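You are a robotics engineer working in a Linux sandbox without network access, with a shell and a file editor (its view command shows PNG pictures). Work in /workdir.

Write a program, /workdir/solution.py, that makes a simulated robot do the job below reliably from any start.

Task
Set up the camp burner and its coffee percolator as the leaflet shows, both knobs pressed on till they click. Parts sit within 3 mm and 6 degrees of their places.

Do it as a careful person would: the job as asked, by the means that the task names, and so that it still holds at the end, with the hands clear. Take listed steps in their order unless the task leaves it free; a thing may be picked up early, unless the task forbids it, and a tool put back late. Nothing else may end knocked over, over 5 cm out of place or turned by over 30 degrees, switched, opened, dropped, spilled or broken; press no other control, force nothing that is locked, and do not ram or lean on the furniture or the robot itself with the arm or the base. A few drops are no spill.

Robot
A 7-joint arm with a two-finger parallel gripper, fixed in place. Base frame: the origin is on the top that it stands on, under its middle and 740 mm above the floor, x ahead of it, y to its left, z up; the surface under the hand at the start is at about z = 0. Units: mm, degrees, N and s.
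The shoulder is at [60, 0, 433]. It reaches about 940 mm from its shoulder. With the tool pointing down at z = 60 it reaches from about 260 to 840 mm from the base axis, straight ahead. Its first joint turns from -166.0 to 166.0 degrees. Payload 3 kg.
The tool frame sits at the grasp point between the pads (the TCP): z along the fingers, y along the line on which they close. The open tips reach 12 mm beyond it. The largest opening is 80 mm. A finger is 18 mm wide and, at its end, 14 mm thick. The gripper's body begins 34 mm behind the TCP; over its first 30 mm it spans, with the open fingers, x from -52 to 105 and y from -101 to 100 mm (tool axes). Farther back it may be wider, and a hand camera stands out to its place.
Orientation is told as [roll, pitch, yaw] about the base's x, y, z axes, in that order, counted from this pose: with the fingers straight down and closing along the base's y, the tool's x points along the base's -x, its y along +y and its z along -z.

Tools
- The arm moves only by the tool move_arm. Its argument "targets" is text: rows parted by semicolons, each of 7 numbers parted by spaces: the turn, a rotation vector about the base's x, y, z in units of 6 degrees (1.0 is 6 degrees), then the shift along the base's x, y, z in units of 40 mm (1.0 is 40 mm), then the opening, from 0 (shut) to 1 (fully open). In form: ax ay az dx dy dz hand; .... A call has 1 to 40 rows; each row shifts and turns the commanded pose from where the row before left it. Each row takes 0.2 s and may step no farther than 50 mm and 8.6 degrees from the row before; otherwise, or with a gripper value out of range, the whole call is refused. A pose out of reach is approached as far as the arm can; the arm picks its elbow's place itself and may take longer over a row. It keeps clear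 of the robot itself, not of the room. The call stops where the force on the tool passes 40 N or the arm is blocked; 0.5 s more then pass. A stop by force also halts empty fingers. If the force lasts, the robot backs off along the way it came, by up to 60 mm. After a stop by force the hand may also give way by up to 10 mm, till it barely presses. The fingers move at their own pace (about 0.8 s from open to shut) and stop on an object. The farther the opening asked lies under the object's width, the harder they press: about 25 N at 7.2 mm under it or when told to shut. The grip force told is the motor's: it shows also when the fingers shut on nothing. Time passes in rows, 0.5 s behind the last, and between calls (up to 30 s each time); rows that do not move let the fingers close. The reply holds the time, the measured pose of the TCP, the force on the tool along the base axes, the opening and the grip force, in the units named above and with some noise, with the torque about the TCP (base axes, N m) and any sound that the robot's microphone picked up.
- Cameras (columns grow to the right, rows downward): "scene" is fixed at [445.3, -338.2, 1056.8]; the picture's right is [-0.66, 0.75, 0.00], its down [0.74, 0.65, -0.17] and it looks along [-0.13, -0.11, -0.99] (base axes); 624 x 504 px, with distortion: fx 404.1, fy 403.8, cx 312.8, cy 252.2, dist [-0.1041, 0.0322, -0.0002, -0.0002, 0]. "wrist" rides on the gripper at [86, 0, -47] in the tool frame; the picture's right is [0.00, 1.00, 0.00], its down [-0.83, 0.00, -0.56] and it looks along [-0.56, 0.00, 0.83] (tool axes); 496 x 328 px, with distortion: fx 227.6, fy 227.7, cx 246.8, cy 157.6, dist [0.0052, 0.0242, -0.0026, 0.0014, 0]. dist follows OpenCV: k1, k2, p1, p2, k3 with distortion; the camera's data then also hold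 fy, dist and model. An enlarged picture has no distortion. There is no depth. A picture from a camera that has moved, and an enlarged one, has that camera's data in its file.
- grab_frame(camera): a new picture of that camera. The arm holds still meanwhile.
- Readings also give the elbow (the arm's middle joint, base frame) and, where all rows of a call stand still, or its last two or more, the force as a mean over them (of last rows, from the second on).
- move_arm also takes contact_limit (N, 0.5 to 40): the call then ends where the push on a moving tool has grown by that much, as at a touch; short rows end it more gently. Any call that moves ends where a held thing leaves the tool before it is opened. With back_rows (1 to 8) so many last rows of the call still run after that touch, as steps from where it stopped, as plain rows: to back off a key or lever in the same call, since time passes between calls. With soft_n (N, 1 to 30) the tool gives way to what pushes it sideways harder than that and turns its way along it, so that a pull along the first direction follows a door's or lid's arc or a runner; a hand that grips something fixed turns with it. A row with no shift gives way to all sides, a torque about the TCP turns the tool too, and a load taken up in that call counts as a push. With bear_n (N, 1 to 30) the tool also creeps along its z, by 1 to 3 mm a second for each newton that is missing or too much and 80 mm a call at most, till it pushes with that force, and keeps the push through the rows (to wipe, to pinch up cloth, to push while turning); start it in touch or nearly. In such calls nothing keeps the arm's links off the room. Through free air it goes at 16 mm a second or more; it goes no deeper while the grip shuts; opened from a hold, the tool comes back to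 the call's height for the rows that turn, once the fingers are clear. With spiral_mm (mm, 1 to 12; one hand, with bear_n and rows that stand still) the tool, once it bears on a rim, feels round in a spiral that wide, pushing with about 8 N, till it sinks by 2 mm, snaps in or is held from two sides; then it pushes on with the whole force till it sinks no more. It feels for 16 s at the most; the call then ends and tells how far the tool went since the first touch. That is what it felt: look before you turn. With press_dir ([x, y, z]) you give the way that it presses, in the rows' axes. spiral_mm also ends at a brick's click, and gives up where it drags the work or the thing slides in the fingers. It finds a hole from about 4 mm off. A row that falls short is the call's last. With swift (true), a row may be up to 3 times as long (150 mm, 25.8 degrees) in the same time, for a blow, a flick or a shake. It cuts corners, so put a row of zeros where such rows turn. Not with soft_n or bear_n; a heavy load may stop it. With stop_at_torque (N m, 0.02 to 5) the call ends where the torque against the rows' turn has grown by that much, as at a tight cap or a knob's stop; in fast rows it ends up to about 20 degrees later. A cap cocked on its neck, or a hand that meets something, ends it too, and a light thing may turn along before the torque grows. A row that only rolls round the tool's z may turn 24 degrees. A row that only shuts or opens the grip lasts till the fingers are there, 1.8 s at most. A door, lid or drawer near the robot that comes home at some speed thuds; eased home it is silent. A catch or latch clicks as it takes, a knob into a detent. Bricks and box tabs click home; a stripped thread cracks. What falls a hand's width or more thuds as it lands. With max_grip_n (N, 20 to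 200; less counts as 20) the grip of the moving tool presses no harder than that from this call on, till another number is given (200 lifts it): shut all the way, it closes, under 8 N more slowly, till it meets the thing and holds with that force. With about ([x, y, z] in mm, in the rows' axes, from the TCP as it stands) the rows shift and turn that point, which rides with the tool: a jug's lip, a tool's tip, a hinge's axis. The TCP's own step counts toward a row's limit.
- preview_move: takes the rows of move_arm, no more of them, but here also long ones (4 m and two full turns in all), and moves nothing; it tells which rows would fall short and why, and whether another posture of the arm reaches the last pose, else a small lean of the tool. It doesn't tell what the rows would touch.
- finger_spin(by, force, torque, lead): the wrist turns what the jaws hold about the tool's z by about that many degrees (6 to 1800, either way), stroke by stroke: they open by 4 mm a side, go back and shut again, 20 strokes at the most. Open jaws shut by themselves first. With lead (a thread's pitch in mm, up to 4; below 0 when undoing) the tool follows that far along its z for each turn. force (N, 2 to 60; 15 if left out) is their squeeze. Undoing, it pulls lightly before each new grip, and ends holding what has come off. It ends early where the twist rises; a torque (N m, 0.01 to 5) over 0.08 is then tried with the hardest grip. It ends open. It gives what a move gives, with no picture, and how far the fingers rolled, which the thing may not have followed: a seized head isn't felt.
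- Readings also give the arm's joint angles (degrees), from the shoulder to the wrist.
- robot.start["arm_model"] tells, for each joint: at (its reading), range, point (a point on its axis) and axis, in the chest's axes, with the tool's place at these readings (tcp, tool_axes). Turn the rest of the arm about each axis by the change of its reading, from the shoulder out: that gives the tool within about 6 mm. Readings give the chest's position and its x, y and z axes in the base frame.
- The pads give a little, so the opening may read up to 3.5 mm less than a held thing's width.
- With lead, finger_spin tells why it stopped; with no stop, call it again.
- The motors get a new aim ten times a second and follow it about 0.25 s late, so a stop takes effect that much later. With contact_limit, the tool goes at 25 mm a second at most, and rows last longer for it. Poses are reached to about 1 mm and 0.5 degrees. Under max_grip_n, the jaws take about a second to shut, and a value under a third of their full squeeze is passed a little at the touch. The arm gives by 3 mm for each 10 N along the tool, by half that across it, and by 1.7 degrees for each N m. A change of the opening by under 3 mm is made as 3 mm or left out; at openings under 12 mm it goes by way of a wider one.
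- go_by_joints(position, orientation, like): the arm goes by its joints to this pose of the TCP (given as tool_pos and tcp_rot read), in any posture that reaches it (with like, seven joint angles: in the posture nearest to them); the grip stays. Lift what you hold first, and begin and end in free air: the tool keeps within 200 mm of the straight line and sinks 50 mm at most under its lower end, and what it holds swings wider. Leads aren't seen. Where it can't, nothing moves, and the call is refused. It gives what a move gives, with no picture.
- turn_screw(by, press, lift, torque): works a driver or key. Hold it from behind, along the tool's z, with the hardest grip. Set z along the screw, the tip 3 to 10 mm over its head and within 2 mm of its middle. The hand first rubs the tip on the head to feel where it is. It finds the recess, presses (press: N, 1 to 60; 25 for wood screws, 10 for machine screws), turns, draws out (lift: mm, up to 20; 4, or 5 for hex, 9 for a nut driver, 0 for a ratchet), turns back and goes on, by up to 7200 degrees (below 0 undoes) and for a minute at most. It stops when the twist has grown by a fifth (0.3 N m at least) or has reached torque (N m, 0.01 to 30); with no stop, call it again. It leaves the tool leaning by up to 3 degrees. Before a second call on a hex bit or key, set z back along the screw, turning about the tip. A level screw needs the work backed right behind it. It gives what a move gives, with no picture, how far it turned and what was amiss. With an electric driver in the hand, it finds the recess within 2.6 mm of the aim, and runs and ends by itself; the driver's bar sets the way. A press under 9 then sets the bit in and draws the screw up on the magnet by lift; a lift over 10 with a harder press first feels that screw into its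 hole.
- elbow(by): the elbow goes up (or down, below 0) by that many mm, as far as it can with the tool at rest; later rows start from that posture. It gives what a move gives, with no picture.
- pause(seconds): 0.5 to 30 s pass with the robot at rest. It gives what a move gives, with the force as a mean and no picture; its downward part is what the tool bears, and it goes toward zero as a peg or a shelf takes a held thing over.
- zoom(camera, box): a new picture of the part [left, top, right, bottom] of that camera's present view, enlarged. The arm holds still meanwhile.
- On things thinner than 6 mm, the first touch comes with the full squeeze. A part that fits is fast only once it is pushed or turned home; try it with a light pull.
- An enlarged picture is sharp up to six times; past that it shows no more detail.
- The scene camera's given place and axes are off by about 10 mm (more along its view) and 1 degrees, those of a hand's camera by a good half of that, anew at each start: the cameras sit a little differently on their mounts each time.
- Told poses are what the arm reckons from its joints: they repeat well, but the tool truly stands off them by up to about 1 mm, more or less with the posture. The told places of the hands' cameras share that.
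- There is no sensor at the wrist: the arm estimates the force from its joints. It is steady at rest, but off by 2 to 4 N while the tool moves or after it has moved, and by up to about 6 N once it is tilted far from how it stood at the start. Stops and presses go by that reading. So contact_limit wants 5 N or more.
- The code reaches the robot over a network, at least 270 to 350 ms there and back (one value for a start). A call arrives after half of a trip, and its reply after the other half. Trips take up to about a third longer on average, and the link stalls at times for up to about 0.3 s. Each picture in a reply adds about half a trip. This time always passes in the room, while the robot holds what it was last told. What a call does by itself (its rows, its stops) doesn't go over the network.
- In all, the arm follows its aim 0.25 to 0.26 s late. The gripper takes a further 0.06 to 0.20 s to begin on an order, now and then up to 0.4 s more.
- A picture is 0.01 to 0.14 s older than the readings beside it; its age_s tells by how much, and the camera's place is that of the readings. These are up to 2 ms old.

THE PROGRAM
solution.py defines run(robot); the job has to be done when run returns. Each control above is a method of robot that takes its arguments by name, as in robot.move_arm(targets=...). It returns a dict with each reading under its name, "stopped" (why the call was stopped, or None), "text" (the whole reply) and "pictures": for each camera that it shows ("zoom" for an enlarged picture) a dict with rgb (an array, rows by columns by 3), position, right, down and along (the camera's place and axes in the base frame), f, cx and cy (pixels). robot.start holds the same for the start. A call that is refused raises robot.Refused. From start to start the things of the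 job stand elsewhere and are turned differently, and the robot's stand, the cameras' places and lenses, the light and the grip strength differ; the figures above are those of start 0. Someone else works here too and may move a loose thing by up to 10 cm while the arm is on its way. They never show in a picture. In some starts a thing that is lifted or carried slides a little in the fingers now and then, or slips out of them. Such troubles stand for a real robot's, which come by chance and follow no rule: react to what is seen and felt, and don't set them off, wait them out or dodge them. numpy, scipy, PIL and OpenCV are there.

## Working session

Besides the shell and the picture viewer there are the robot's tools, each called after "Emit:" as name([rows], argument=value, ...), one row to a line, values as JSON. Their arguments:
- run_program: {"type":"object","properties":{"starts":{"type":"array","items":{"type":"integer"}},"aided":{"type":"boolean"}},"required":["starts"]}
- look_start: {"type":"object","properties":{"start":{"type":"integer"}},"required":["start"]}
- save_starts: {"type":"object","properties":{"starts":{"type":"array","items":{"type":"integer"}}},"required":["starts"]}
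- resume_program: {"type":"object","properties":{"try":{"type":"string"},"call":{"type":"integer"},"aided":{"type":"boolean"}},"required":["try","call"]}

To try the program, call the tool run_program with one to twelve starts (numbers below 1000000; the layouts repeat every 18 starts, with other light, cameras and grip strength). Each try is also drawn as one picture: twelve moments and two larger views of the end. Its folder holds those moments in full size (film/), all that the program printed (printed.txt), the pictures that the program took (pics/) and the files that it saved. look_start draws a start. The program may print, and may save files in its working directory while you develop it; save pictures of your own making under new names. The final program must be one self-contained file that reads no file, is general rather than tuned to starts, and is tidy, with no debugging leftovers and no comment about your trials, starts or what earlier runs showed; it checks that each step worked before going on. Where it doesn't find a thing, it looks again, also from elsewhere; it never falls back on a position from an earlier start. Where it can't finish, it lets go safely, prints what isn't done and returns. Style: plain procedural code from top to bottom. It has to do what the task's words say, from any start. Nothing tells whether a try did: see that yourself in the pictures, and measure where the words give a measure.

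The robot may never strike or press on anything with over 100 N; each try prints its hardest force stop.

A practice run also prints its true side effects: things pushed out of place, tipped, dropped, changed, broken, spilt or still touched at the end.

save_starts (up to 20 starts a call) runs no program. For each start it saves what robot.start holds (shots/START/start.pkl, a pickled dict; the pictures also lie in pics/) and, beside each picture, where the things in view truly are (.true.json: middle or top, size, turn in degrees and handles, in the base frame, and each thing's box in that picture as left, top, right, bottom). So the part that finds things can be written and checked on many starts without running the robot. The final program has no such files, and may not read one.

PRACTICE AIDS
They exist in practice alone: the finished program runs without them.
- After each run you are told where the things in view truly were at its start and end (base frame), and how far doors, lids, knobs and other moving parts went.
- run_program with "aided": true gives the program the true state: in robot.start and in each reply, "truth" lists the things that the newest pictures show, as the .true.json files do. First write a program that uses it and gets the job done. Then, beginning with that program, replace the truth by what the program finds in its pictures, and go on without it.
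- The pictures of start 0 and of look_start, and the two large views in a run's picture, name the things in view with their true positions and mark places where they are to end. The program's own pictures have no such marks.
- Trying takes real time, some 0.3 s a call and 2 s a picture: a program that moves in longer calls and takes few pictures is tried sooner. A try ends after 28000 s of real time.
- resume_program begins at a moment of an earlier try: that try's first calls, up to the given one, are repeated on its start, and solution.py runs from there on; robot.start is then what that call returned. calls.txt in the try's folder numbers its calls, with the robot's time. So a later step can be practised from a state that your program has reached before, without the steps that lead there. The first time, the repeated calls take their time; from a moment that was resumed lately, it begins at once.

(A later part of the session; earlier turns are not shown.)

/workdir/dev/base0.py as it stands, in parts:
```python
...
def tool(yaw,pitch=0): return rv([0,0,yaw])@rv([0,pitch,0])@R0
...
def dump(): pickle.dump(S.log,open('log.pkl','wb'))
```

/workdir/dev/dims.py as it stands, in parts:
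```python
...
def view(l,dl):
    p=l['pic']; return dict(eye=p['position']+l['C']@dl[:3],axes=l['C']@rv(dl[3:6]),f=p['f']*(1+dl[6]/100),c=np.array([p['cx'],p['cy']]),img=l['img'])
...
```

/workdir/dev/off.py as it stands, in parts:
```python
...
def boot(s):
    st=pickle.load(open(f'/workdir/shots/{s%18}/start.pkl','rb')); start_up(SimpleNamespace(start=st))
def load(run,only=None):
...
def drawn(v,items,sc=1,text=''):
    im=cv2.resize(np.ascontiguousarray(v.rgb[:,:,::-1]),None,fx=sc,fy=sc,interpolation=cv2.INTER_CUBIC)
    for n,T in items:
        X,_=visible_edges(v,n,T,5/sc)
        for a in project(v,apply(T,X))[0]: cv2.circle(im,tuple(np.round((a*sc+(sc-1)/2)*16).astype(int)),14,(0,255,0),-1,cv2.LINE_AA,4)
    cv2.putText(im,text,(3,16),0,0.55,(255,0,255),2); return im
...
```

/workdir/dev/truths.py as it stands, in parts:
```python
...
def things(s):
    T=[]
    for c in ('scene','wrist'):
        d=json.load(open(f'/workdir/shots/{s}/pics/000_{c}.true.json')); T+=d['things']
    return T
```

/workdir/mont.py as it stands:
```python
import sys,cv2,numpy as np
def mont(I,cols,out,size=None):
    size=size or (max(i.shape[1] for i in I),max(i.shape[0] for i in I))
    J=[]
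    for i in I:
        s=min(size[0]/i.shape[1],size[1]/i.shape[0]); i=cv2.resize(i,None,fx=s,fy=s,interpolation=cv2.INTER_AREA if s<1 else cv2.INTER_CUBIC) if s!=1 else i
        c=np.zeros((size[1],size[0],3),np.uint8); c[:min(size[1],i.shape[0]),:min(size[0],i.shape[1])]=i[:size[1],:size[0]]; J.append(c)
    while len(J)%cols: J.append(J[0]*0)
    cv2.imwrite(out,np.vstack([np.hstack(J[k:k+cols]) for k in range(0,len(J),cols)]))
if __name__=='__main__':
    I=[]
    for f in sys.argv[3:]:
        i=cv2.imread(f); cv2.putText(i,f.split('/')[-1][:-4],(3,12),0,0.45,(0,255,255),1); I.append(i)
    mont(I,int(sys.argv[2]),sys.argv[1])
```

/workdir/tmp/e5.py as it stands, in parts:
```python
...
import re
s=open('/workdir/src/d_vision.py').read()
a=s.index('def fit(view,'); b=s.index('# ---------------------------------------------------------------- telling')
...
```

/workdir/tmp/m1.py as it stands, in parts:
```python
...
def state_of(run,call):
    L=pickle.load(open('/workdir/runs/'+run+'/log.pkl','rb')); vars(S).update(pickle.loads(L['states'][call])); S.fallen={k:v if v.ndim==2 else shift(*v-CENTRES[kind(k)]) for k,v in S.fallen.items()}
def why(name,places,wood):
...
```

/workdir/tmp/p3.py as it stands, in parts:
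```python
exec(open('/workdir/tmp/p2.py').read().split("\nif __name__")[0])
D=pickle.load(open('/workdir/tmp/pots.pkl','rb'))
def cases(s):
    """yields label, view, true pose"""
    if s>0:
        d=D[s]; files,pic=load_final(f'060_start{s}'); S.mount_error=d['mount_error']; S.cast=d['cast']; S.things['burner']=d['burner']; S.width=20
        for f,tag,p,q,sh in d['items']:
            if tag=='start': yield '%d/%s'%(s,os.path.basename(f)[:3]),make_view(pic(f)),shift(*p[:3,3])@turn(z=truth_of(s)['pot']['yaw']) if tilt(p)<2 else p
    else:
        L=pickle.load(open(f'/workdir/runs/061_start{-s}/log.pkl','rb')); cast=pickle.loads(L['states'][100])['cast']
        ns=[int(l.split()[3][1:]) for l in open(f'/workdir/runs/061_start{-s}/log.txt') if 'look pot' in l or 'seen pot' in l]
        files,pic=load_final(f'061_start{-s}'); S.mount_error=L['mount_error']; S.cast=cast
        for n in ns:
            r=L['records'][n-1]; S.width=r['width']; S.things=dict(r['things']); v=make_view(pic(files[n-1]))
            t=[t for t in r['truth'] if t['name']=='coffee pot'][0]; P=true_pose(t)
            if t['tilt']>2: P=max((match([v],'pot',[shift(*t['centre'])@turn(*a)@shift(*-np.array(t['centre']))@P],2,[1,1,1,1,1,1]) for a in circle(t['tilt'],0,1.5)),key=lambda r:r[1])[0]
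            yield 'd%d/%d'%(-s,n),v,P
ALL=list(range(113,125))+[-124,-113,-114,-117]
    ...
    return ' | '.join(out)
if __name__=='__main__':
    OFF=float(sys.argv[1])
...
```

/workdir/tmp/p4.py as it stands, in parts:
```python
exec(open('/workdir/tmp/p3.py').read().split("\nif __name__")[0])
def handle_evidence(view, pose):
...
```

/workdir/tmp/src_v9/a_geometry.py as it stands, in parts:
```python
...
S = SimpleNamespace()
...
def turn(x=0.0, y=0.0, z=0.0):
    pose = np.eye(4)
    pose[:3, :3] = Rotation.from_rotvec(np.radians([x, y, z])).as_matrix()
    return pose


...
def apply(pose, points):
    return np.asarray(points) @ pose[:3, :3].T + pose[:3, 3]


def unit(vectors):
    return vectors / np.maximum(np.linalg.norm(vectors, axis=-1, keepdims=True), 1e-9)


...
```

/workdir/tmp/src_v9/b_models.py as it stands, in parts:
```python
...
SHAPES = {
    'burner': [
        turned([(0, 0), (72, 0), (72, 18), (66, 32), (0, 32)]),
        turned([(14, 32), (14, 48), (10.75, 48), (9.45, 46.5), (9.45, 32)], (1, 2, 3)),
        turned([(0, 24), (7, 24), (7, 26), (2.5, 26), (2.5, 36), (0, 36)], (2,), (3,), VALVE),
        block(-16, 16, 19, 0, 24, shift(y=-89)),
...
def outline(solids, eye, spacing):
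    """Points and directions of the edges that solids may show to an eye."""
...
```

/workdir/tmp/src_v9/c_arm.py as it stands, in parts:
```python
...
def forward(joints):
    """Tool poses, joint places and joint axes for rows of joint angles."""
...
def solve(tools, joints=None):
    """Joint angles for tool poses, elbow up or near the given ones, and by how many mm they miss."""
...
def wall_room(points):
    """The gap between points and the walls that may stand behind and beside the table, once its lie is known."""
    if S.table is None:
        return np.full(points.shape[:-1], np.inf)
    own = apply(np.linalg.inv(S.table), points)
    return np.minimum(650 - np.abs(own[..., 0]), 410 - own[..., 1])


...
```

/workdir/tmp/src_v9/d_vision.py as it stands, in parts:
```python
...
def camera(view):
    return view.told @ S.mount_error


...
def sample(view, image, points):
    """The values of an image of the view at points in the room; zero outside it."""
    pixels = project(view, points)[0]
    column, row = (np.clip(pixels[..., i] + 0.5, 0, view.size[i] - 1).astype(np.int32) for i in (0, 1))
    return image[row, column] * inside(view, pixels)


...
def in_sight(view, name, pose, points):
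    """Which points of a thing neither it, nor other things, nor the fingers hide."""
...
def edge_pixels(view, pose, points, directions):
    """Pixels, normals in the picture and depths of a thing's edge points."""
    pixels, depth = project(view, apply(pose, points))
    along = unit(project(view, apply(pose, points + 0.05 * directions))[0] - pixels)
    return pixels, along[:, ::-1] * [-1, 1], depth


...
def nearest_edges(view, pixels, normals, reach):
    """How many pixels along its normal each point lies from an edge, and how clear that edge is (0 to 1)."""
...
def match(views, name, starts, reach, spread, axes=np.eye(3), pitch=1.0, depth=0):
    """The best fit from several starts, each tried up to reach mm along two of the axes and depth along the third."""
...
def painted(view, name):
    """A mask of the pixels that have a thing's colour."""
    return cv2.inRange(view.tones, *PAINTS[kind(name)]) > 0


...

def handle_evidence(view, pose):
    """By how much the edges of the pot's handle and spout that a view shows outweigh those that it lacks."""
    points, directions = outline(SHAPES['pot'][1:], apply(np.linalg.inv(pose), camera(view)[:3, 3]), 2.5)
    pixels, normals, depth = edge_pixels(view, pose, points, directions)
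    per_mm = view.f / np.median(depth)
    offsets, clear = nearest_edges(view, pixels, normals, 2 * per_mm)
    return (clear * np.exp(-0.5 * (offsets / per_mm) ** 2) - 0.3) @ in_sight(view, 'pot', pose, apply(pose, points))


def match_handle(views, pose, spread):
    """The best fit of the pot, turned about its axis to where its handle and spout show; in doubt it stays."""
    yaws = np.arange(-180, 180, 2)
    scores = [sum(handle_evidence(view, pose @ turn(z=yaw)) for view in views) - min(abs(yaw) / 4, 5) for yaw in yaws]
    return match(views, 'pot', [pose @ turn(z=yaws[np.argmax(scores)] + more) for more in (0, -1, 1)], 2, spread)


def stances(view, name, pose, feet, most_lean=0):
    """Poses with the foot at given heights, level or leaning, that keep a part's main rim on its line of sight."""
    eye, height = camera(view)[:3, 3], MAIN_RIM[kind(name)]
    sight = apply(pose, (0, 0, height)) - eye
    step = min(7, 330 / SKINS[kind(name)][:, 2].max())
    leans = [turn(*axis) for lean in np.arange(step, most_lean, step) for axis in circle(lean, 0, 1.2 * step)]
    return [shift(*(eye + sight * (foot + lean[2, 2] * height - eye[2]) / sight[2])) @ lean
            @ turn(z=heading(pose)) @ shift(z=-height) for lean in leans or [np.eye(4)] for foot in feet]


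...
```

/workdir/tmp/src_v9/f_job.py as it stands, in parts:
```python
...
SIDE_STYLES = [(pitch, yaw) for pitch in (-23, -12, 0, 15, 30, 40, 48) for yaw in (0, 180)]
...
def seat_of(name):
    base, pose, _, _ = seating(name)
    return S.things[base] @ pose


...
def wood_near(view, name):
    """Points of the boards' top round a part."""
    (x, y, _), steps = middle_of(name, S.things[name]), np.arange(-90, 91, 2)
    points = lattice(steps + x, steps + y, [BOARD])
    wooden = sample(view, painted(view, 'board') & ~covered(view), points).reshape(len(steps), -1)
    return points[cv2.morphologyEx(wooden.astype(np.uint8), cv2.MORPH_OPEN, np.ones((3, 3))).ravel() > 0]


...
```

View /workdir/runs/064_start132/film.png

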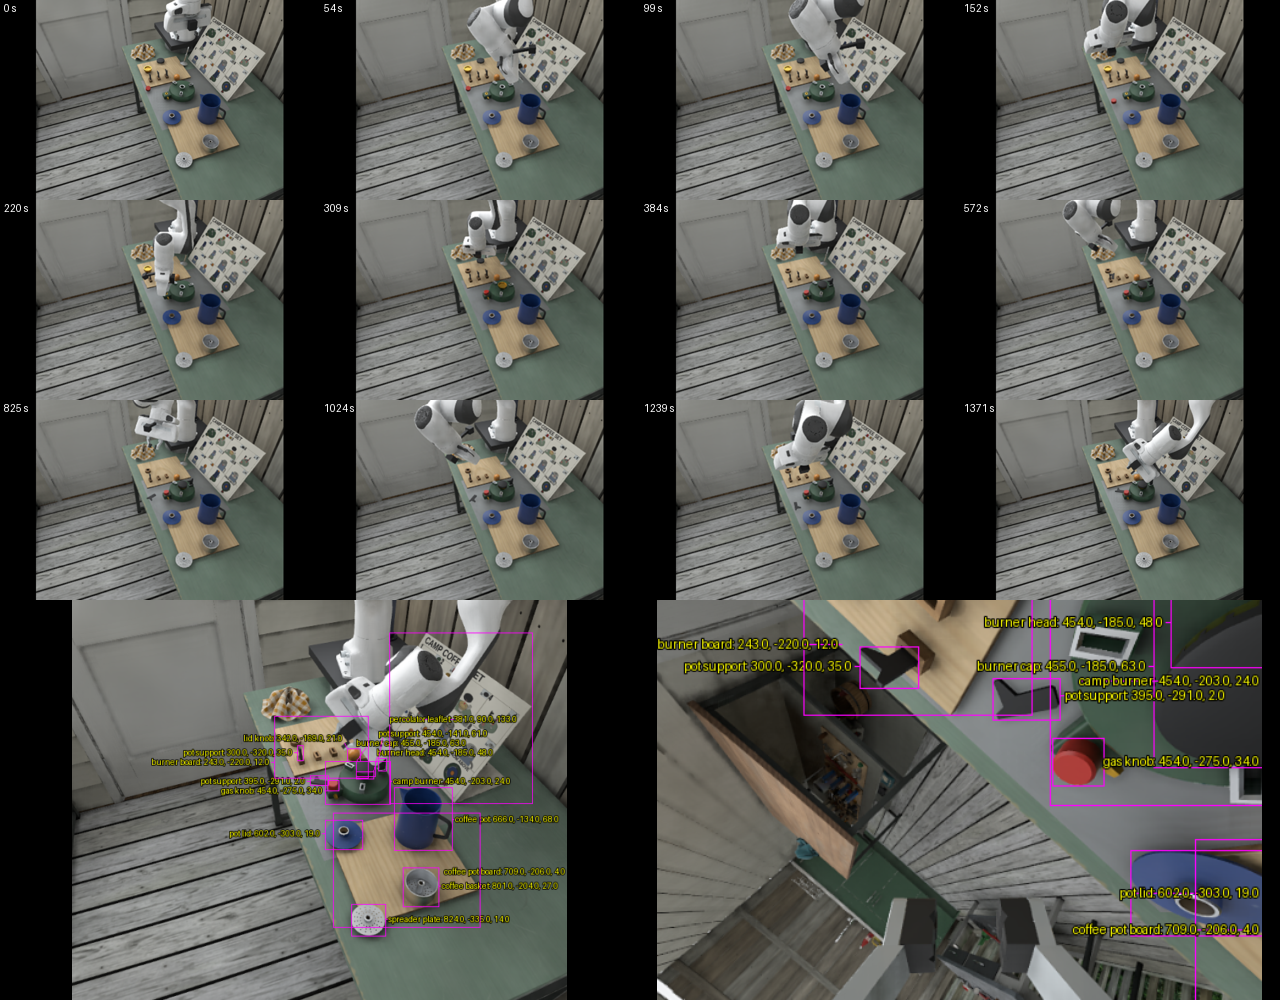

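```bash
cd /workdir && cat tmp/m1.py; cat > tmp/p7.py <<'EOF'
exec(open('/workdir/dev/off.py').read())
I=[]
for s in range(125,137):
    run=f'064_start{s}'
    ns=[int(l.split()[3][1:]) for l in open(f'/workdir/runs/{run}/log.txt') if 'in hand pot' in l]
    for v in load(run,ns):
        r=v.rec; S.things=dict(r['things']); S.held='pot'; S.grip=r['grip']; axes=v.tool[:3,:3][:,[0,2,1]]
        starts=[v.tool@turn(y=a)@S.grip for a in (0,-3,3,-6,6,-10,10,-15,15)]
        p,q,_=match([v],'pot',starts,8,[2,3,.7,1,1,4],axes)
        Y=np.arange(-180,180,2); E=np.array([handle_evidence(v,p@turn(z=y)) for y in Y]); g=np.abs(Y)<15
        print(s,v.number,'q %.2f near %d:%.0f far %d:%.0f'%(q,Y[g][E[g].argmax()],E[g].max(),Y[~g][E[~g].argmax()],E[~g].max()))
        if s==128: I+=[drawn(v,[('pot',p)],1),drawn(v,[('pot',p@turn(z=Y[E.argmax()]))],1)]
mont(I,2,'/workdir/tmp/m.png')
EOF
python3 tmp/p7.py 2>&1 | grep -v -i warn
```

```text
exec(open('/workdir/dev/off.py').read())
def state_of(run,call):
    L=pickle.load(open('/workdir/runs/'+run+'/log.pkl','rb')); vars(S).update(pickle.loads(L['states'][call])); S.fallen={k:v if v.ndim==2 else shift(*v-CENTRES[kind(k)]) for k,v in S.fallen.items()}
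def why(name,places,wood):
    pose=S.things[name]; fine=apply(pose, surface(SHAPES[kind(name)], 2.5))
    for style in SIDE_STYLES if fallen(name) else STYLES:
        t0,axis=(side_holds if fallen(name) else top_holds)(name,*style); tools,spans=raised_clear(name,t0,axis,fine,wood)
        c=work_costs(tools,35*way_off(name,tools),gap_for(name),skin_of(name,pose),obstacles([name]),wood if fallen(name) else None); i=np.argmin(c+100*(spans<=2))
        t=tools[i:i+1]; j,m=solve(t)
        b=best_placing(name,np.linalg.inv(np.linalg.inv(pose)@tools[i]),places)
        print(style,'raise %.1f span %.1f cost %.1f'%(distance(t0[i],t[0]),spans[i],c[i]),'miss %.0f floor %.0f arm %.0f'%(m[0],floor_room(t,wood)[0],arm_room(j)[0]),{k:round(float(hand_room(t,gap_for(name),skin_of(k,S.things[k]))[0]),1) for k in S.things if hand_room(t,gap_for(name),skin_of(k,S.things[k]))[0]<8},'place %.1f lean %.0f low %.0f'%(b[0],tilt(b[1]),skin_of(name,b[1])[:,2].min()))
125 63 q 0.75 near 0:51 far -130:37
126 68 q 0.68 near 0:54 far -92:22
127 70 q 0.67 near 0:34 far -104:16
128 70 q 0.67 near 0:25 far -148:39
128 72 q 0.52 near 14:22 far 20:28
128 93 q 0.75 near 0:28 far -112:21
129 63 q 0.75 near 0:31 far 124:33
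130 64 q 0.67 near 0:55 far 158:27
131 70 q 0.65 near 0:65 far -144:20
133 62 q 0.64 near 0:40 far 128:26
134 65 q 0.80 near 0:60 far 122:15
135 64 q 0.72 near 0:56 far -48:27
136 75 q 0.67 near 0:56 far -92:18
```

View /workdir/tmp/m.png

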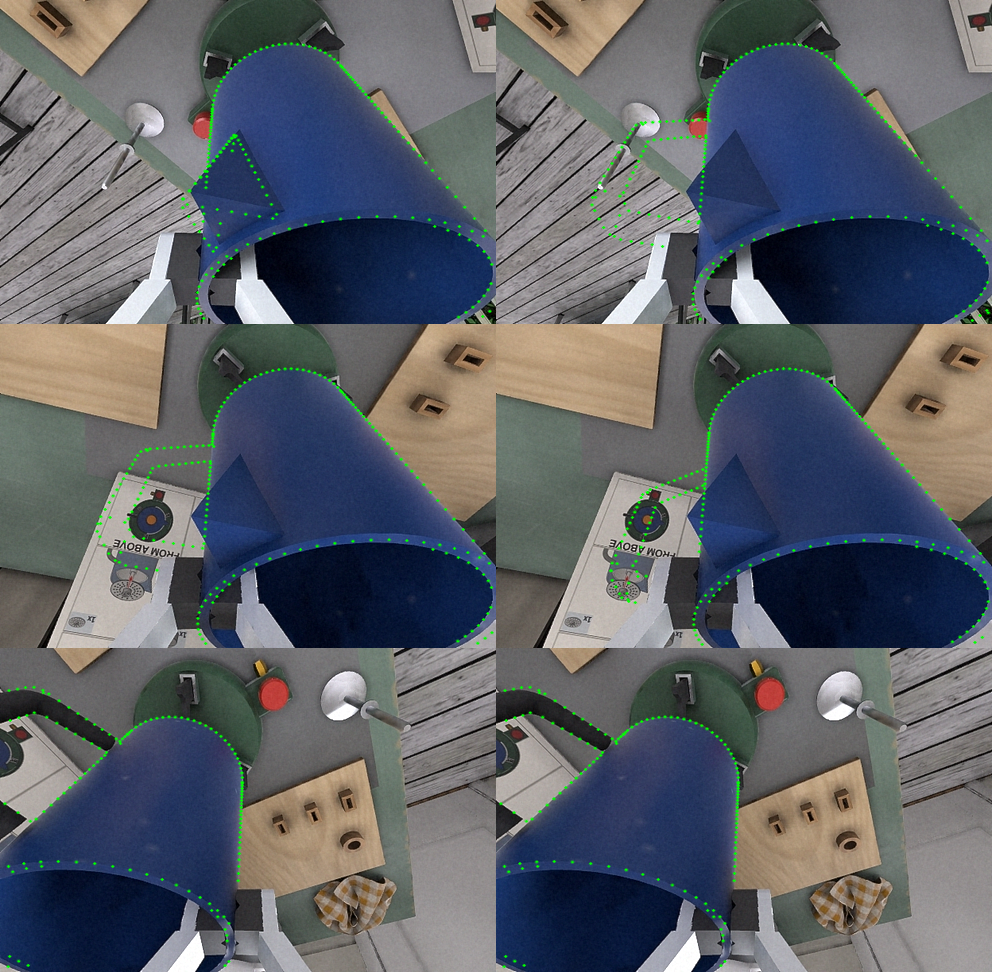

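```bash
cd /workdir && cat > tmp/p8.py <<'EOF'
exec(open('/workdir/tmp/p3.py').read().split("\nif __name__")[0])
def variants(view,pose):
    points, directions = outline(SHAPES['pot'][1:], apply(np.linalg.inv(pose), camera(view)[:3, 3]), 2.5)
    pixels, normals, depth = edge_pixels(view, pose, points, directions)
    seen=in_sight(view, 'pot', pose, apply(pose, points))
    per_mm = view.f / np.median(depth)
    F=[]
    for aside in (0,-4,4):
        offsets, clear = nearest_edges(view, pixels+aside*per_mm*normals, normals, 2 * per_mm)
        F.append(clear * np.exp(-0.5 * (offsets / per_mm) ** 2))
    a,b,c=F
    return np.array([a-.3,a-(b+c)/2-.1,a-np.minimum(b,c)-.2,a-1.3*np.minimum(b,c)-.15,a-(b+c)/2-.2])@seen
def allcases(s):
    if s<125: yield from cases(s); return
    run=f'064_start{s}'; log=open(f'/workdir/runs/{run}/log.txt').readlines()
    ns=[int(l.split()[3][1:]) for l in log if 'in hand pot' in l or 'look pot' in l]
    for v in load(run,ns):
        r=v.rec; S.things=dict(r['things']); S.held=r['held']; S.grip=r['grip']; axes=v.tool[:3,:3][:,[0,2,1]]
        if (s,v.number)==(128,72): continue
        if S.held: p=match([v],'pot',[v.tool@turn(y=a)@S.grip for a in (0,-3,3)],8,[2,3,.7,1,1,4],axes)[0]
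        else: p=match([v],'pot',[S.things['pot']],4,[2,2,1,2,2,2])[0]
        yield '%d/%d%s'%(s,v.number,'h'*bool(S.held)),v,p
def test(s):
    out=[]
    for label,v,P in allcases(s):
        Y=np.arange(1,361,2); E=np.array([variants(v,P@turn(z=y)) for y in Y]); good=np.abs((Y+180)%360-180)<10
        out.append((label,E[good].max(0),E[~good].max(0)))
    return out
if __name__=='__main__':
    R=sum(Pool(2).map(test,ALL+list(range(125,137)),1),[])
    G=np.array([r[1] for r in R]); B=np.array([r[2] for r in R]); print(len(R))
    for k in range(G.shape[1]):
        m=G[:,k]-B[:,k]; o=np.argsort(m)[:7]
        print(k,'median %.0f/%.0f maxbad %.0f'%(np.median(G[:,k]),np.median(B[:,k]),B[:,k].max()),' '.join('%s %.0f/%.0f'%(R[i][0],G[i,k],B[i,k]) for i in o))
EOF
time python3 tmp/p8.py 2>&1 | grep -v -i warn
```

```text
100
0 median 36/14 maxbad 41 128/70h 24/41 131/68 10/18 129/63h 28/32 125/63h 33/37 134/64 22/24 131/46 23/25 134/65h 14/15
1 median 32/6 maxbad 32 130/62 18/32 115/233 30/32 134/65h 9/8 134/64 9/7 131/46 10/6 131/68 8/4 123/235 34/28
2 median 37/10 maxbad 29 130/62 21/29 131/68 11/13 134/65h 12/11 131/46 15/13 134/64 17/15 115/233 31/25 131/48 16/9
3 median 39/12 maxbad 33 130/62 23/33 131/68 13/14 131/46 15/13 134/65h 14/12 134/64 17/15 115/233 33/29 d124/80 25/18
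4 median 22/-2 maxbad 22 130/62 10/22 134/65h -1/3 115/233 22/22 134/64 -3/-6 131/46 -2/-7 131/48 5/-1 131/68 1/-5
real	1m28.196s
user	2m51.057s
sys	0m0.677s
```

```bash
cd /workdir && ./lg 064_start132 1275 1400 all; cat dev/plan_sim.py | head -60
```

```text
1279 c350 p122 any way 90:.79/390 5:.00/-126 89:.78/385 90:.79/390 90:.79/390 117:.35/24 162:.00/-147
1279 c350 p122 located support 2 .79 [499. -342. 6.] at [472. -344. 3.] tilt 90
1279 c350 p122 travel [461. -386. 245.] 10
1313 c354 p124 look support 2 .85 at [472. -345. 3.] tilt 90
1313 c354 p124 travel [472. -388. 245.] 7
1316 c357 p126 look support 2 .85 at [472. -345. 3.] tilt 90
1316 c357 p126 hold support 2 cost 18.0 (48, 0, 1) of 1 lean 4
1316 c357 p126 travel [525. -353. 39.] 17
1326 c361 p127 look support 2 .88 at [472. -345. 3.] tilt 90
1332 c364 p127 < move_arm [501.6, -349.9, 15.7] [-.4, .9, -1.8] 21.6 row 5: touch
1334 c365 p127 down [1.5 .3 1.5 -.1 0 -.2]
1335 c366 p127 shut 14.8
1337 c367 p127 lifted 14.8
1337 c367 p127 travel [308. -212. 84.] 39
1347 c368 p127 < move_arm [426.9, -260.8, 136.0] [-.7, 1.1, -3.1] 14.8 stops so far: 1 row 23: the arm was blocked (upper arm on something outside)
1347 c368 p127 put down support 2 [472. -345. 7.] inf lean 90 low 4
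1347 c368 p127 travel [502. -350. 55.] 39
1351 c369 p127 < move_arm [427.9, -262.3, 202.9] [-.2, -.1, -2.2] 14.8 stops so far: 2 row 6: the arm was blocked
1360 c370 p127 < move_arm [427.7, -262.4, 82.6] [1.2, .4, -2.6] 14.8 stops so far: 2
1361 c371 p127 < move_arm [428.4, -261.4, 74.7] [.3, -.3, -3.1] 14.8 row 5: the force on the tool passed its limit at 40 N (the readings are from after the stop)
1371 c375 p127 < move_arm [438.9, -246.2, 168.2] [-1.4, -1.7, -.6] 21.8 hardest press of base, trunk or arm so far: 73 N row 4: the arm was blocked (upper arm on something outside)
1371 c376 p128 END
"""planning-only dry runs on random layouts: plan_sim.py FIRST LAST STEP"""
exec(open('/workdir/dev/off.py').read())
import time
CACHE='/workdir/tmp/layouts.pkl'
if not os.path.exists(CACHE):
    LAY=[]
    for run in SURVEYS:
        L=pickle.load(open(run+'/log.pkl','rb')); LAY.append((int(run.split('start')[-1]),L['truth']))
    pickle.dump(LAY,open(CACHE,'wb'))
LAY=pickle.load(open(CACHE,'rb'))
LOOSE=[n for n in STEPS if kind(n)!='support']
def frame(t): return shift(*t['centre'][:2],0)@turn(z=t['yaw'])
def boards(T): return [(frame(T[b]),np.array(T[b]['size'][:2])/2) for b in ('burner board','coffee pot board')]
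def on_wood(P): return np.any([(np.abs(apply(np.linalg.inv(F),P)[...,:2])<h).all(-1) for F,h in S.boards],0)
def layout(seed,scatter=True):
    rng=np.random.default_rng(seed); s,T=LAY[seed%len(LAY)]; boot(s); S.boards=boards(T)
    S.things['burner']=true_pose(T['burner']); S.things['leaflet']=true_pose(T['leaflet']); S.middle=S.things['burner'][:3,3].copy()
    sup=[true_pose(t) for k,t in T.items() if kind(k)=='support']; rack=sup[0].copy(); rack[:3,3]=np.mean([p[:3,3] for p in sup],0); remember('full rack',rack)
    for n in sorted(LOOSE,key=lambda n:-RADII[n]):
        for k in range(500):
            if scatter:
                _,U=LAY[rng.integers(len(LAY))]; b=min(('burner board','coffee pot board'),key=lambda b:np.hypot(*np.subtract(U[b]['centre'],U[n]['centre'])[:2]))
                P=frame(T[b])@np.linalg.inv(frame(U[b]))@shift(*rng.uniform(-30,30,2))@true_pose(U[n])@turn(z=rng.uniform(-40,40))
            else: P=shift(*rng.uniform(-1.5,1.5,2))@true_pose(T[n])
            P[2,3]=8 if on_wood(apply(P,circle(RADII[n],0,8))).any() else 0
            r=np.linalg.norm(P[:3,3]-S.base); t=cKDTree(obstacles())
            if not scatter or 130<r<845 and t.query(skin_of(n,P))[0].min()>5 and t.query(P[:3,3]+[0,0,15])[0]>RADII[n]*.9 and distance(P,S.things['burner'])>95: break
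        S.things[n]=P
    S.tabletop = Delaunay([pose[:2, 3] for name, pose in S.things.items() if name not in ('stand', 'robot')] + list(apply(S.things['leaflet'], [(-200, 0, 0), (200, 0, 0)])[:, :2]))
    S.tool=S.aim=shift(*S.middle+[0,0,400])@turn(z=np.degrees(np.arctan2(S.middle[1],S.middle[0]-60)))@DOWN; S.joints=solve(S.tool[None])[0][0]
LOG=[]
def note(*a):
    if a[0]=='put down': a=(*a[:2],apply(np.linalg.inv(S.things['leaflet']),a[2]).round())
    LOG.append(' '.join(map(str,a)))
def follow(poses,**k):
    if not len(poses): return True
    for p in list(poses[3::4])+[poses[-1]]: j,m=solve(p[None],S.joints); S.joints=j[0]
    S.tool=S.aim=poses[-1]; S.width=S.opening if S.opening else S.span if hasattr(S,'span') else 0; return True
def feel(goal,*a):
    if S.held and (goal@S.grip)[2,3]<(8 if on_wood((goal@S.grip)[:3,3]) else 0)-3: goal=shift(z=11)@goal
    return follow([goal])
def holding(): return True
def in_reach(g): return solve(g[None],S.joints)[1][0]<1
def look_again(n,*a): return True
def measure_held(): pass
def measure_base(n): return True
def sits_right(n): S.clicked=False; return True
def inspect(n):
    if not any(look_at(S.things[n][:3,3],span) for span in (330,400)): note('NOLOOK',n); return None
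    return SimpleNamespace(told=S.tool@S.mount,f=227.6,centre=np.array([247,158]),size=np.array([496,328]),width=S.width,tool=S.tool,load=None)
def painted(view,name):
    v,u=np.mgrid[:328,:496]; C=camera(view); d=np.stack([(u-247)/227.6,(v-158)/227.6,np.ones(u.shape)],-1)@C[:3,:3].T
    return on_wood(C[:3,3]+d*((8-C[2,3])/np.minimum(d[...,2],-.01))[...,None])
_press=press
def press(n): _press(n); return 'None' not in [l for l in LOG if l.startswith('travel')][-1]
if __name__=='__main__':
  for seed in range(*map(int,sys.argv[1:4])):
    layout(seed,seed>=100); LOG.clear(); t0=time.time(); out=''
    for n in STEPS:
        k=len(LOG); ok=install(n); part=LOG[k:]
```

```bash
cd /workdir && python3 - <<'EOF'
s=open('/workdir/tmp/p8.py').read()
s=s.replace("""    return np.array([a-.3,a-(b+c)/2-.1,a-np.minimum(b,c)-.2,a-1.3*np.minimum(b,c)-.15,a-(b+c)/2-.2])@seen""",
"""    if 'm' not in view.maps: view.maps['m']=[painted(view,n) for n in ('support','pot')]
    across=unit(np.cross(directions, points-apply(np.linalg.inv(pose), camera(view)[:3, 3])))
    sides=apply(pose,np.array([points+2*across,points-2*across]))
    dark,blue=(sample(view,m,sides).any(0) for m in view.maps['m'])
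    g=np.where(points[:,0]>0,dark,blue)
    return np.array([a-.3,a*g-.3,a-np.minimum(b,c)-.2,a*g-np.minimum(b,c)-.2,a*g-1.5*np.minimum(b,c)-.15])@seen""")
s=s.replace("np.arange(1,361,2)","np.arange(.6,360,1.2)")
open('/workdir/tmp/p8.py','w').write(s)
EOF
time python3 tmp/p8.py 2>&1 | grep -v -i warn
```

```text
100
0 median 47/14 maxbad 41 128/70h 26/41 131/68 11/20 129/63h 30/34 125/63h 42/38 128/93h 28/20 130/62 35/27 133/62h 36/26
1 median 43/-3 maxbad 21 131/68 11/4 131/48 18/3 121/033 15/-1 128/93h 26/9 129/63h 26/9 128/70h 24/5 115/233 37/15
2 median 47/11 maxbad 32 131/68 12/15 130/62 34/32 121/033 17/5 128/93h 26/13 131/48 24/10 128/70h 24/10 115/233 42/28
3 median 43/-3 maxbad 22 131/68 11/-1 115/233 38/22 121/033 15/-2 128/93h 24/4 131/48 21/-1 127/70h 33/10 128/70h 24/-1
4 median 44/-2 maxbad 26 131/68 12/-1 115/233 39/26 121/033 15/-1 128/93h 22/5 d113/45 34/15 127/70h 34/12 136/73 29/6
real	2m49.956s
user	5m25.894s
sys	0m0.727s
```

```bash
cd /workdir && python3 - <<'EOF'
s=open('src/d_vision.py').read()
a=s.index('def handle_evidence'); b=s.index('def stances')
s=s[:a]+'''def handle_evidence(view, pose):
    """By how much the edges of the pot's dark handle and blue spout that a view shows outweigh those that it lacks."""
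    eye = apply(np.linalg.inv(pose), camera(view)[:3, 3])
    points, directions = outline(SHAPES['pot'][1:], eye, 2.5)
    pixels, normals, depth = edge_pixels(view, pose, points, directions)
    per_mm, across = view.f / np.median(depth), 2 * unit(np.cross(directions, points - eye))
    offsets, clear = nearest_edges(view, pixels, normals, 2 * per_mm)
    dark, blue = (sample(view, painted(view, name), apply(pose, [points + across, points - across])).any(0)
                  for name in ('support', 'pot'))
    found = clear * np.exp(-0.5 * (offsets / per_mm) ** 2) * np.where(points[:, 0] > 0, dark, blue)
    return (found - 0.3) @ in_sight(view, 'pot', pose, apply(pose, points))


def match_handle(views, pose, spread):
    """The best fit of the pot, turned about its axis to where its handle and spout show; in doubt it stays."""
    yaws = np.arange(-180, 180, 1.25)
    scores = [sum(handle_evidence(view, pose @ turn(z=yaw)) for view in views) - min(abs(yaw) / 4, 6) for yaw in yaws]
    return match(views, 'pot', [pose @ turn(z=yaws[np.argmax(scores)])], 2, spread)


'''+s[b:]
open('src/d_vision.py','w').write(s)
EOF
cat > tmp/q1.py <<'EOF'
exec(open('/workdir/tmp/m1.py').read())
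run='064_start132'
for call,pn in ((276,None),(318,None),(357,None)):
    L=pickle.load(open('/workdir/runs/'+run+'/log.pkl','rb')); n=pickle.loads(L['states'][call])['count']
    V=[v for v in load(run,range(n-4,n+1)) if v.wide]; state_of(run,call); name='support 2'; wood=wood_near(V[-1],name)
    print('call',call,S.things[name][:3,3].round(),S.things[name][:3,2].round(2),len(wood),S.tight)
    SIDE_STYLES[:]=[(p,y) for p in (40,48) for y in (0,180)]
    why(name,[seat_of(name)],wood)
for c in (357,360,367,368,369,371,375):
    state_of(run,c); j=S.joints; print(c,S.tool[:3,3].round(),S.tool[:3,2].round(2),np.degrees(j).round(),'elbow',forward(j[None])[1][0,3].round(),'wall',wall_room(forward(j[None])[1][0,3]).round(),'plan',np.degrees(solve(S.tool[None])[0][0]).round())
print(np.degrees(S.limits).round())
EOF
python3 tmp/q1.py 2>&1 | grep -v -i warn
```

```text
call 276 [ 418. -327.    3.] [ 0.34 -0.94 -0.  ] 383 True
(40, 0) raise 11.0 span 5.5 cost 1.6 miss 0 floor 17 arm 150 {'support 2': 3.0} place inf lean 5 low 15
(40, 180) raise 11.0 span 5.5 cost inf miss 57 floor 17 arm 42 {'burner': 4.1, 'support 3': 0.0, 'gas knob': 0.0, 'support 2': 3.0} place inf lean 5 low 15
(48, 0) raise 11.0 span 5.5 cost 3.4 miss 0 floor 7 arm 137 {'support 2': 3.0} place inf lean 5 low 15
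(48, 180) raise 11.0 span 5.5 cost inf miss 73 floor 7 arm 21 {'burner': 0.0, 'support 3': 0.0, 'burner head': 7.5, 'burner cap': 1.1, 'gas knob': 0.0, 'support 2': 3.0} place inf lean 5 low 15
call 318 [ 424. -326.    3.] [ 0.64 -0.76  0.  ] 96 True
(40, 0) raise 10.5 span 6.5 cost 1.6 miss 0 floor 17 arm 160 {'support 2': 3.0} place inf lean 5 low 15
(40, 180) raise 10.5 span 6.5 cost inf miss 152 floor 9 arm 50 {'burner': 0.0, 'gas knob': 0.0, 'support 2': 3.0} place inf lean 5 low 15
(48, 0) raise 10.5 span 6.5 cost 3.4 miss 0 floor 7 arm 147 {'support 2': 1.4} place inf lean 5 low 15
(48, 180) raise 10.5 span 6.5 cost inf miss 226 floor -1 arm 32 {'burner': 0.0, 'support 3': 5.2, 'burner head': 2.8, 'burner cap': 0.0, 'gas knob': 0.0, 'support 2': 3.0} place inf lean 5 low 15
call 357 [ 472. -345.    3.] [ 0.99 -0.16  0.  ] 33 True
(40, 0) raise 11.0 span 5.5 cost 2.2 miss 0 floor 17 arm 73 {'support 2': 3.0} place inf lean 5 low 15
(40, 180) raise 11.0 span 5.5 cost inf miss 24 floor 17 arm 36 {'burner': 0.0, 'gas knob': 0.0, 'support 2': 3.0} place inf lean 5 low 15
(48, 0) raise 11.0 span 5.5 cost 3.8 miss 0 floor 7 arm 60 {'lid': 6.6, 'support 2': 3.0} place inf lean 5 low 15
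(48, 180) raise 11.0 span 5.5 cost inf miss 72 floor 7 arm 6 {'burner': 0.0, 'gas knob': 0.0, 'support 2': 3.0} place inf lean 5 low 15
357 [ 473. -387.  245.] [-0.    0.56 -0.83] [-51.  32.   1. 101.  21.  76.  30.] elbow [ 210. -183.  659.] wall 397.0 plan [-58.  32.   9. 101.  17.  75.  33.]
360 [ 525. -352.   39.] [-0.74  0.12 -0.66] [-32.  74.   2.  59. -18.  94. -15.] elbow [ 337. -172.  441.] wall 392.0 plan [-27.  74.  -7.  59. -10.  92. -18.]
367 [ 502. -350.   50.] [-0.73  0.12 -0.67] [-33.  67.   1.  71. -18.  88. -14.] elbow [ 331. -175.  482.] wall 395.0 plan [-27.  67.  -7.  71. -11.  87. -18.]
368 [ 427. -261.  136.] [-0.36 -0.52 -0.77] [ 52.  67. -61. 137.  44.  34.  15.] elbow [307. 196. 518.] wall 22.0 plan [  3.  29. -28. 137. -47.  36.  78.]
369 [ 428. -262.  203.] [-0.36 -0.52 -0.77] [ 58.  63. -71. 141.  39.  39.  13.] elbow [283. 208. 551.] wall 10.0 plan [ -1.  16. -24. 139. -49.  45.  75.]
371 [ 428. -261.   75.] [-0.35 -0.52 -0.78] [ 45.  71. -53. 133.  47.  29.  16.] elbow [328. 178. 488.] wall 42.0 plan [  6.  41. -30. 133. -43.  27.  79.]
375 [ 439. -246.  168.] [-0.35 -0.52 -0.78] [ 56.  65. -66. 138.  41.  38.  17.] elbow [290. 207. 538.] wall 11.0 plan [  2.  23. -25. 138. -46.  41.  77.]
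[[-164.  164.]
 [ -99.   99.]
 [-164.  164.]
 [   6.  174.]
 [-164.  164.]
 [ -33.  179.]
 [-209.  119.]]
```

```bash
cd /workdir && cat > tmp/q2.py <<'EOF'
exec(open('/workdir/tmp/m1.py').read())
boot(0); R=[]
for run in sorted(glob.glob('/workdir/runs/0[456]*_start*')):
    if not os.path.exists(run+'/log.pkl'): continue
    L=pickle.load(open(run+'/log.pkl','rb')); prev=None
    for c in sorted(L['states']):
        d=pickle.loads(L['states'][c])
        if prev is not None and np.abs(d['joints']-prev['joints']).max()>0.003: R.append((os.path.basename(run),c,prev['joints'],d['joints'],prev['tool'],d['tool'],d['base']))
        prev=d
pickle.dump(R,open('/workdir/tmp/postures.pkl','wb')); print(len(R))
J=np.degrees([r[3] for r in R]); J0=np.degrees([r[2] for r in R])
print(np.percentile(np.abs(J[:,2]),[50,90,99,100]))
o=np.argsort(-np.abs(J[:,2]-J0[:,2]))[:40]
for i in o: print(R[i][0],R[i][1],J0[i].round(),'->',J[i].round(),R[i][5][:3,3].round(),R[i][5][:3,2].round(2))
EOF
python3 tmp/q2.py 2>&1 | grep -v -i warn | sed 's/\.\([] ]\)/\1/g; s/  */ /g'
```

```text
21931
[ 12.6 30.5 57.2 139.2]
047_start0 671 [ 97 32 -112 159 10 63 -47] -> [ -13 24 -19 160 2 26 -169] [ 245 -162 85] [-0.46 0.16 -0.87]
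062_start114 348 [-32 38 -16 155 -54 -24 -21] -> [-98 -46 76 149 60 43 -46] [ 462 -211 340] [ 0.2 -0.22 -0.96]
047_start3 416 [ 37 -20 -130 143 -71 12 -123] -> [ 8 -14 -44 159 -48 46 -52] [ 327 -231 258] [-0.27 -0.29 -0.92]
053_start112 19 [ 102 -45 -128 110 -31 80 21] -> [ 56 -36 -49 148 -34 84 -4] [386 -25 376] [-0.31 -0.23 -0.92]
047_start3 405 [-37 22 -5 168 40 12 -24] -> [ 1 -5 -84 153 -23 14 -133] [ 149 -457 269] [ 0.02 -0.26 -0.97]
053_start107 124 [-73 14 -12 128 -3 72 -10] -> [-152 38 65 153 79 -19 -129] [ 61 -373 141] [ 0.24 -0.22 -0.95]
064_start131 288 [ 11 28 -24 171 -14 -9 3] -> [ 35 -14 -99 139 -30 51 34] [ 240 -416 278] [-0.2 0.05 -0.98]
047_start5 13 [ 43 -28 -124 140 -92 23 -92] -> [-36 25 -50 134 62 48 22] [ 134 -490 208] [ 0.39 0.02 -0.92]
041_start81 19 [ 61 -52 -127 97 -34 88 23] -> [ 10 -33 -55 140 -35 87 -1] [ 253 -307 393] [-0.39 0.09 -0.92]
054_start5 13 [ 44 -28 -122 140 -89 31 -78] -> [-34 25 -52 133 62 50 23] [ 138 -489 209] [ 0.39 0.03 -0.92]
054_start1 253 [ -91 25 108 168 -40 40 -153] -> [-23 20 40 159 -11 54 15] [233 90 142] [-0.71 -0.19 -0.68]
054_start13 553 [-30 39 -2 132 -5 57 -3] -> [ 50 51 -69 168 -32 -16 120] [ 312 -233 151] [-0.07 -0.61 -0.79]
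064_start132 368 [-33 67 1 71 -18 88 -14] -> [ 52 67 -61 137 44 34 15] [ 427 -261 136] [-0.36 -0.52 -0.77]
046_start89 145 [-76 12 -6 131 -12 70 -15] -> [-145 32 55 154 52 -13 -105] [ 61 -404 137] [ 0.24 -0.25 -0.94]
054_start4 605 [ -4 70 -33 84 -23 45 -58] -> [ -59 41 22 110 44 35 -122] [ 585 -340 154] [ 0.47 0.4 -0.79]
064_start130 226 [ -8 20 -32 137 31 15 -187] -> [ -61 17 22 146 26 -18 -204] [ 444 -384 248] [ 0.4 -0.4 -0.83]
062_start114 335 [-42 7 7 137 5 69 7] -> [ 12 42 -46 162 -59 -29 61] [ 308 -142 76] [ 0.01 -0.07 -1 ]
053_start112 359 [ 17 -19 -56 162 -30 30 3] -> [ 70 -28 -109 132 -35 52 -95] [ 439 -315 263] [-0.1 0.06 -0.99]
053_start112 11 [ 49 -12 -82 157 -56 13 -115] -> [ 92 -15 -134 148 -97 11 -85] [ 433 -227 204] [ 0.26 -0.26 -0.93]
061_start114 337 [-38 35 18 153 62 -12 -69] -> [ -2 -8 -32 162 -14 23 -12] [ 379 -203 240] [ 0.03 -0.05 -1 ]
054_start5 127 [ -64 18 3 140 -28 2 -157] -> [ -18 7 -47 152 -34 -13 -148] [ 335 -435 292] [ 0.28 -0.48 -0.83]
053_start101 302 [-47 21 -2 169 24 10 -12] -> [ -30 -4 -51 155 -19 14 -129] [ 154 -443 268] [ 0.01 -0.25 -0.97]
047_start4 529 [ 8 33 -21 150 -18 -0 81] -> [ 44 6 -70 138 0 56 -125] [ 437 -203 279] [-0.3 0.04 -0.95]
064_start131 299 [ 44 -31 -119 129 -32 50 44] -> [ 39 14 -70 133 -4 64 -17] [ 410 -258 294] [-0.46 -0.05 -0.89]
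063_start117 262 [ 19 -38 -87 124 -48 57 -149] -> [-32 -17 -38 134 -7 62 32] [ 209 -432 422] [ 0.05 0.06 -1 ]
047_start5 10 [ -16 -33 -59 153 -81 34 -102] -> [ 30 -17 -108 145 -73 18 -106] [ 222 -464 266] [ 0.03 -0.39 -0.92]
041_start82 348 [ -82 73 -5 56 7 50 -163] -> [-26 28 -53 124 33 43 22] [ 170 -544 246] [-0 0 -1]
064_start131 312 [ -4 35 -16 147 37 10 -55] -> [ 1 20 -63 140 27 36 -8] [ 255 -431 235] [-0.05 0.02 -1 ]
064_start125 124 [-85 12 3 131 -13 70 -13] -> [-143 32 50 158 32 -15 -87] [ 62 -399 130] [ 0.24 -0.25 -0.94]
064_start131 384 [ 12 39 -77 133 50 50 66] -> [ 51 32 -124 158 51 39 -54] [ 150 -390 323] [ 0.11 -0.19 -0.98]
041_start81 11 [ 8 -6 -87 151 -52 10 -123] -> [ 48 -21 -133 142 -89 15 -94] [ 180 -467 209] [ 0 -0.37 -0.93]
054_start1 250 [ -44 16 62 156 -43 38 -149] -> [ -91 25 108 168 -40 40 -153] [302 135 208] [-0.18 -0.1 -0.98]
053_start112 336 [ -45 62 0 84 2 22 -181] -> [ 12 11 -45 139 29 38 26] [ 470 -258 250] [ 0.08 0.14 -0.99]
064_start131 336 [-30 34 -9 142 51 7 -58] -> [-11 9 -53 143 11 32 -76] [ 257 -430 251] [-0.02 -0.01 -1 ]
047_start5 386 [-39 28 4 157 25 -5 14] -> [ -30 6 -39 141 5 34 -133] [ 227 -451 262] [-0.01 -0.01 -1 ]
047_start4 226 [ 24 -36 -68 154 -42 53 -130] -> [-15 -36 -25 163 -3 65 20] [ 294 -148 339] [-0.09 0.3 -0.95]
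061_start124 213 [ -37 -31 -59 156 -43 38 -151] -> [-73 -34 -16 165 -6 54 12] [ 81 -302 331] [ 0.07 0.1 -0.99]
046_start93 278 [-45 21 -4 170 -1 9 -4] -> [ -33 -2 -47 154 -14 13 -139] [ 156 -448 268] [ 0.02 -0.25 -0.97]
041_start85 218 [ -38 21 10 141 -52 -3 -136] -> [ 7 21 -32 138 -52 -17 -130] [ 605 -143 250] [ 0.54 -0.15 -0.83]
049_start6 412 [-42 0 -5 142 8 71 8] -> [ -77 29 38 164 42 -4 -110] [ 294 -170 86] [ 0.12 0.23 -0.97]
```

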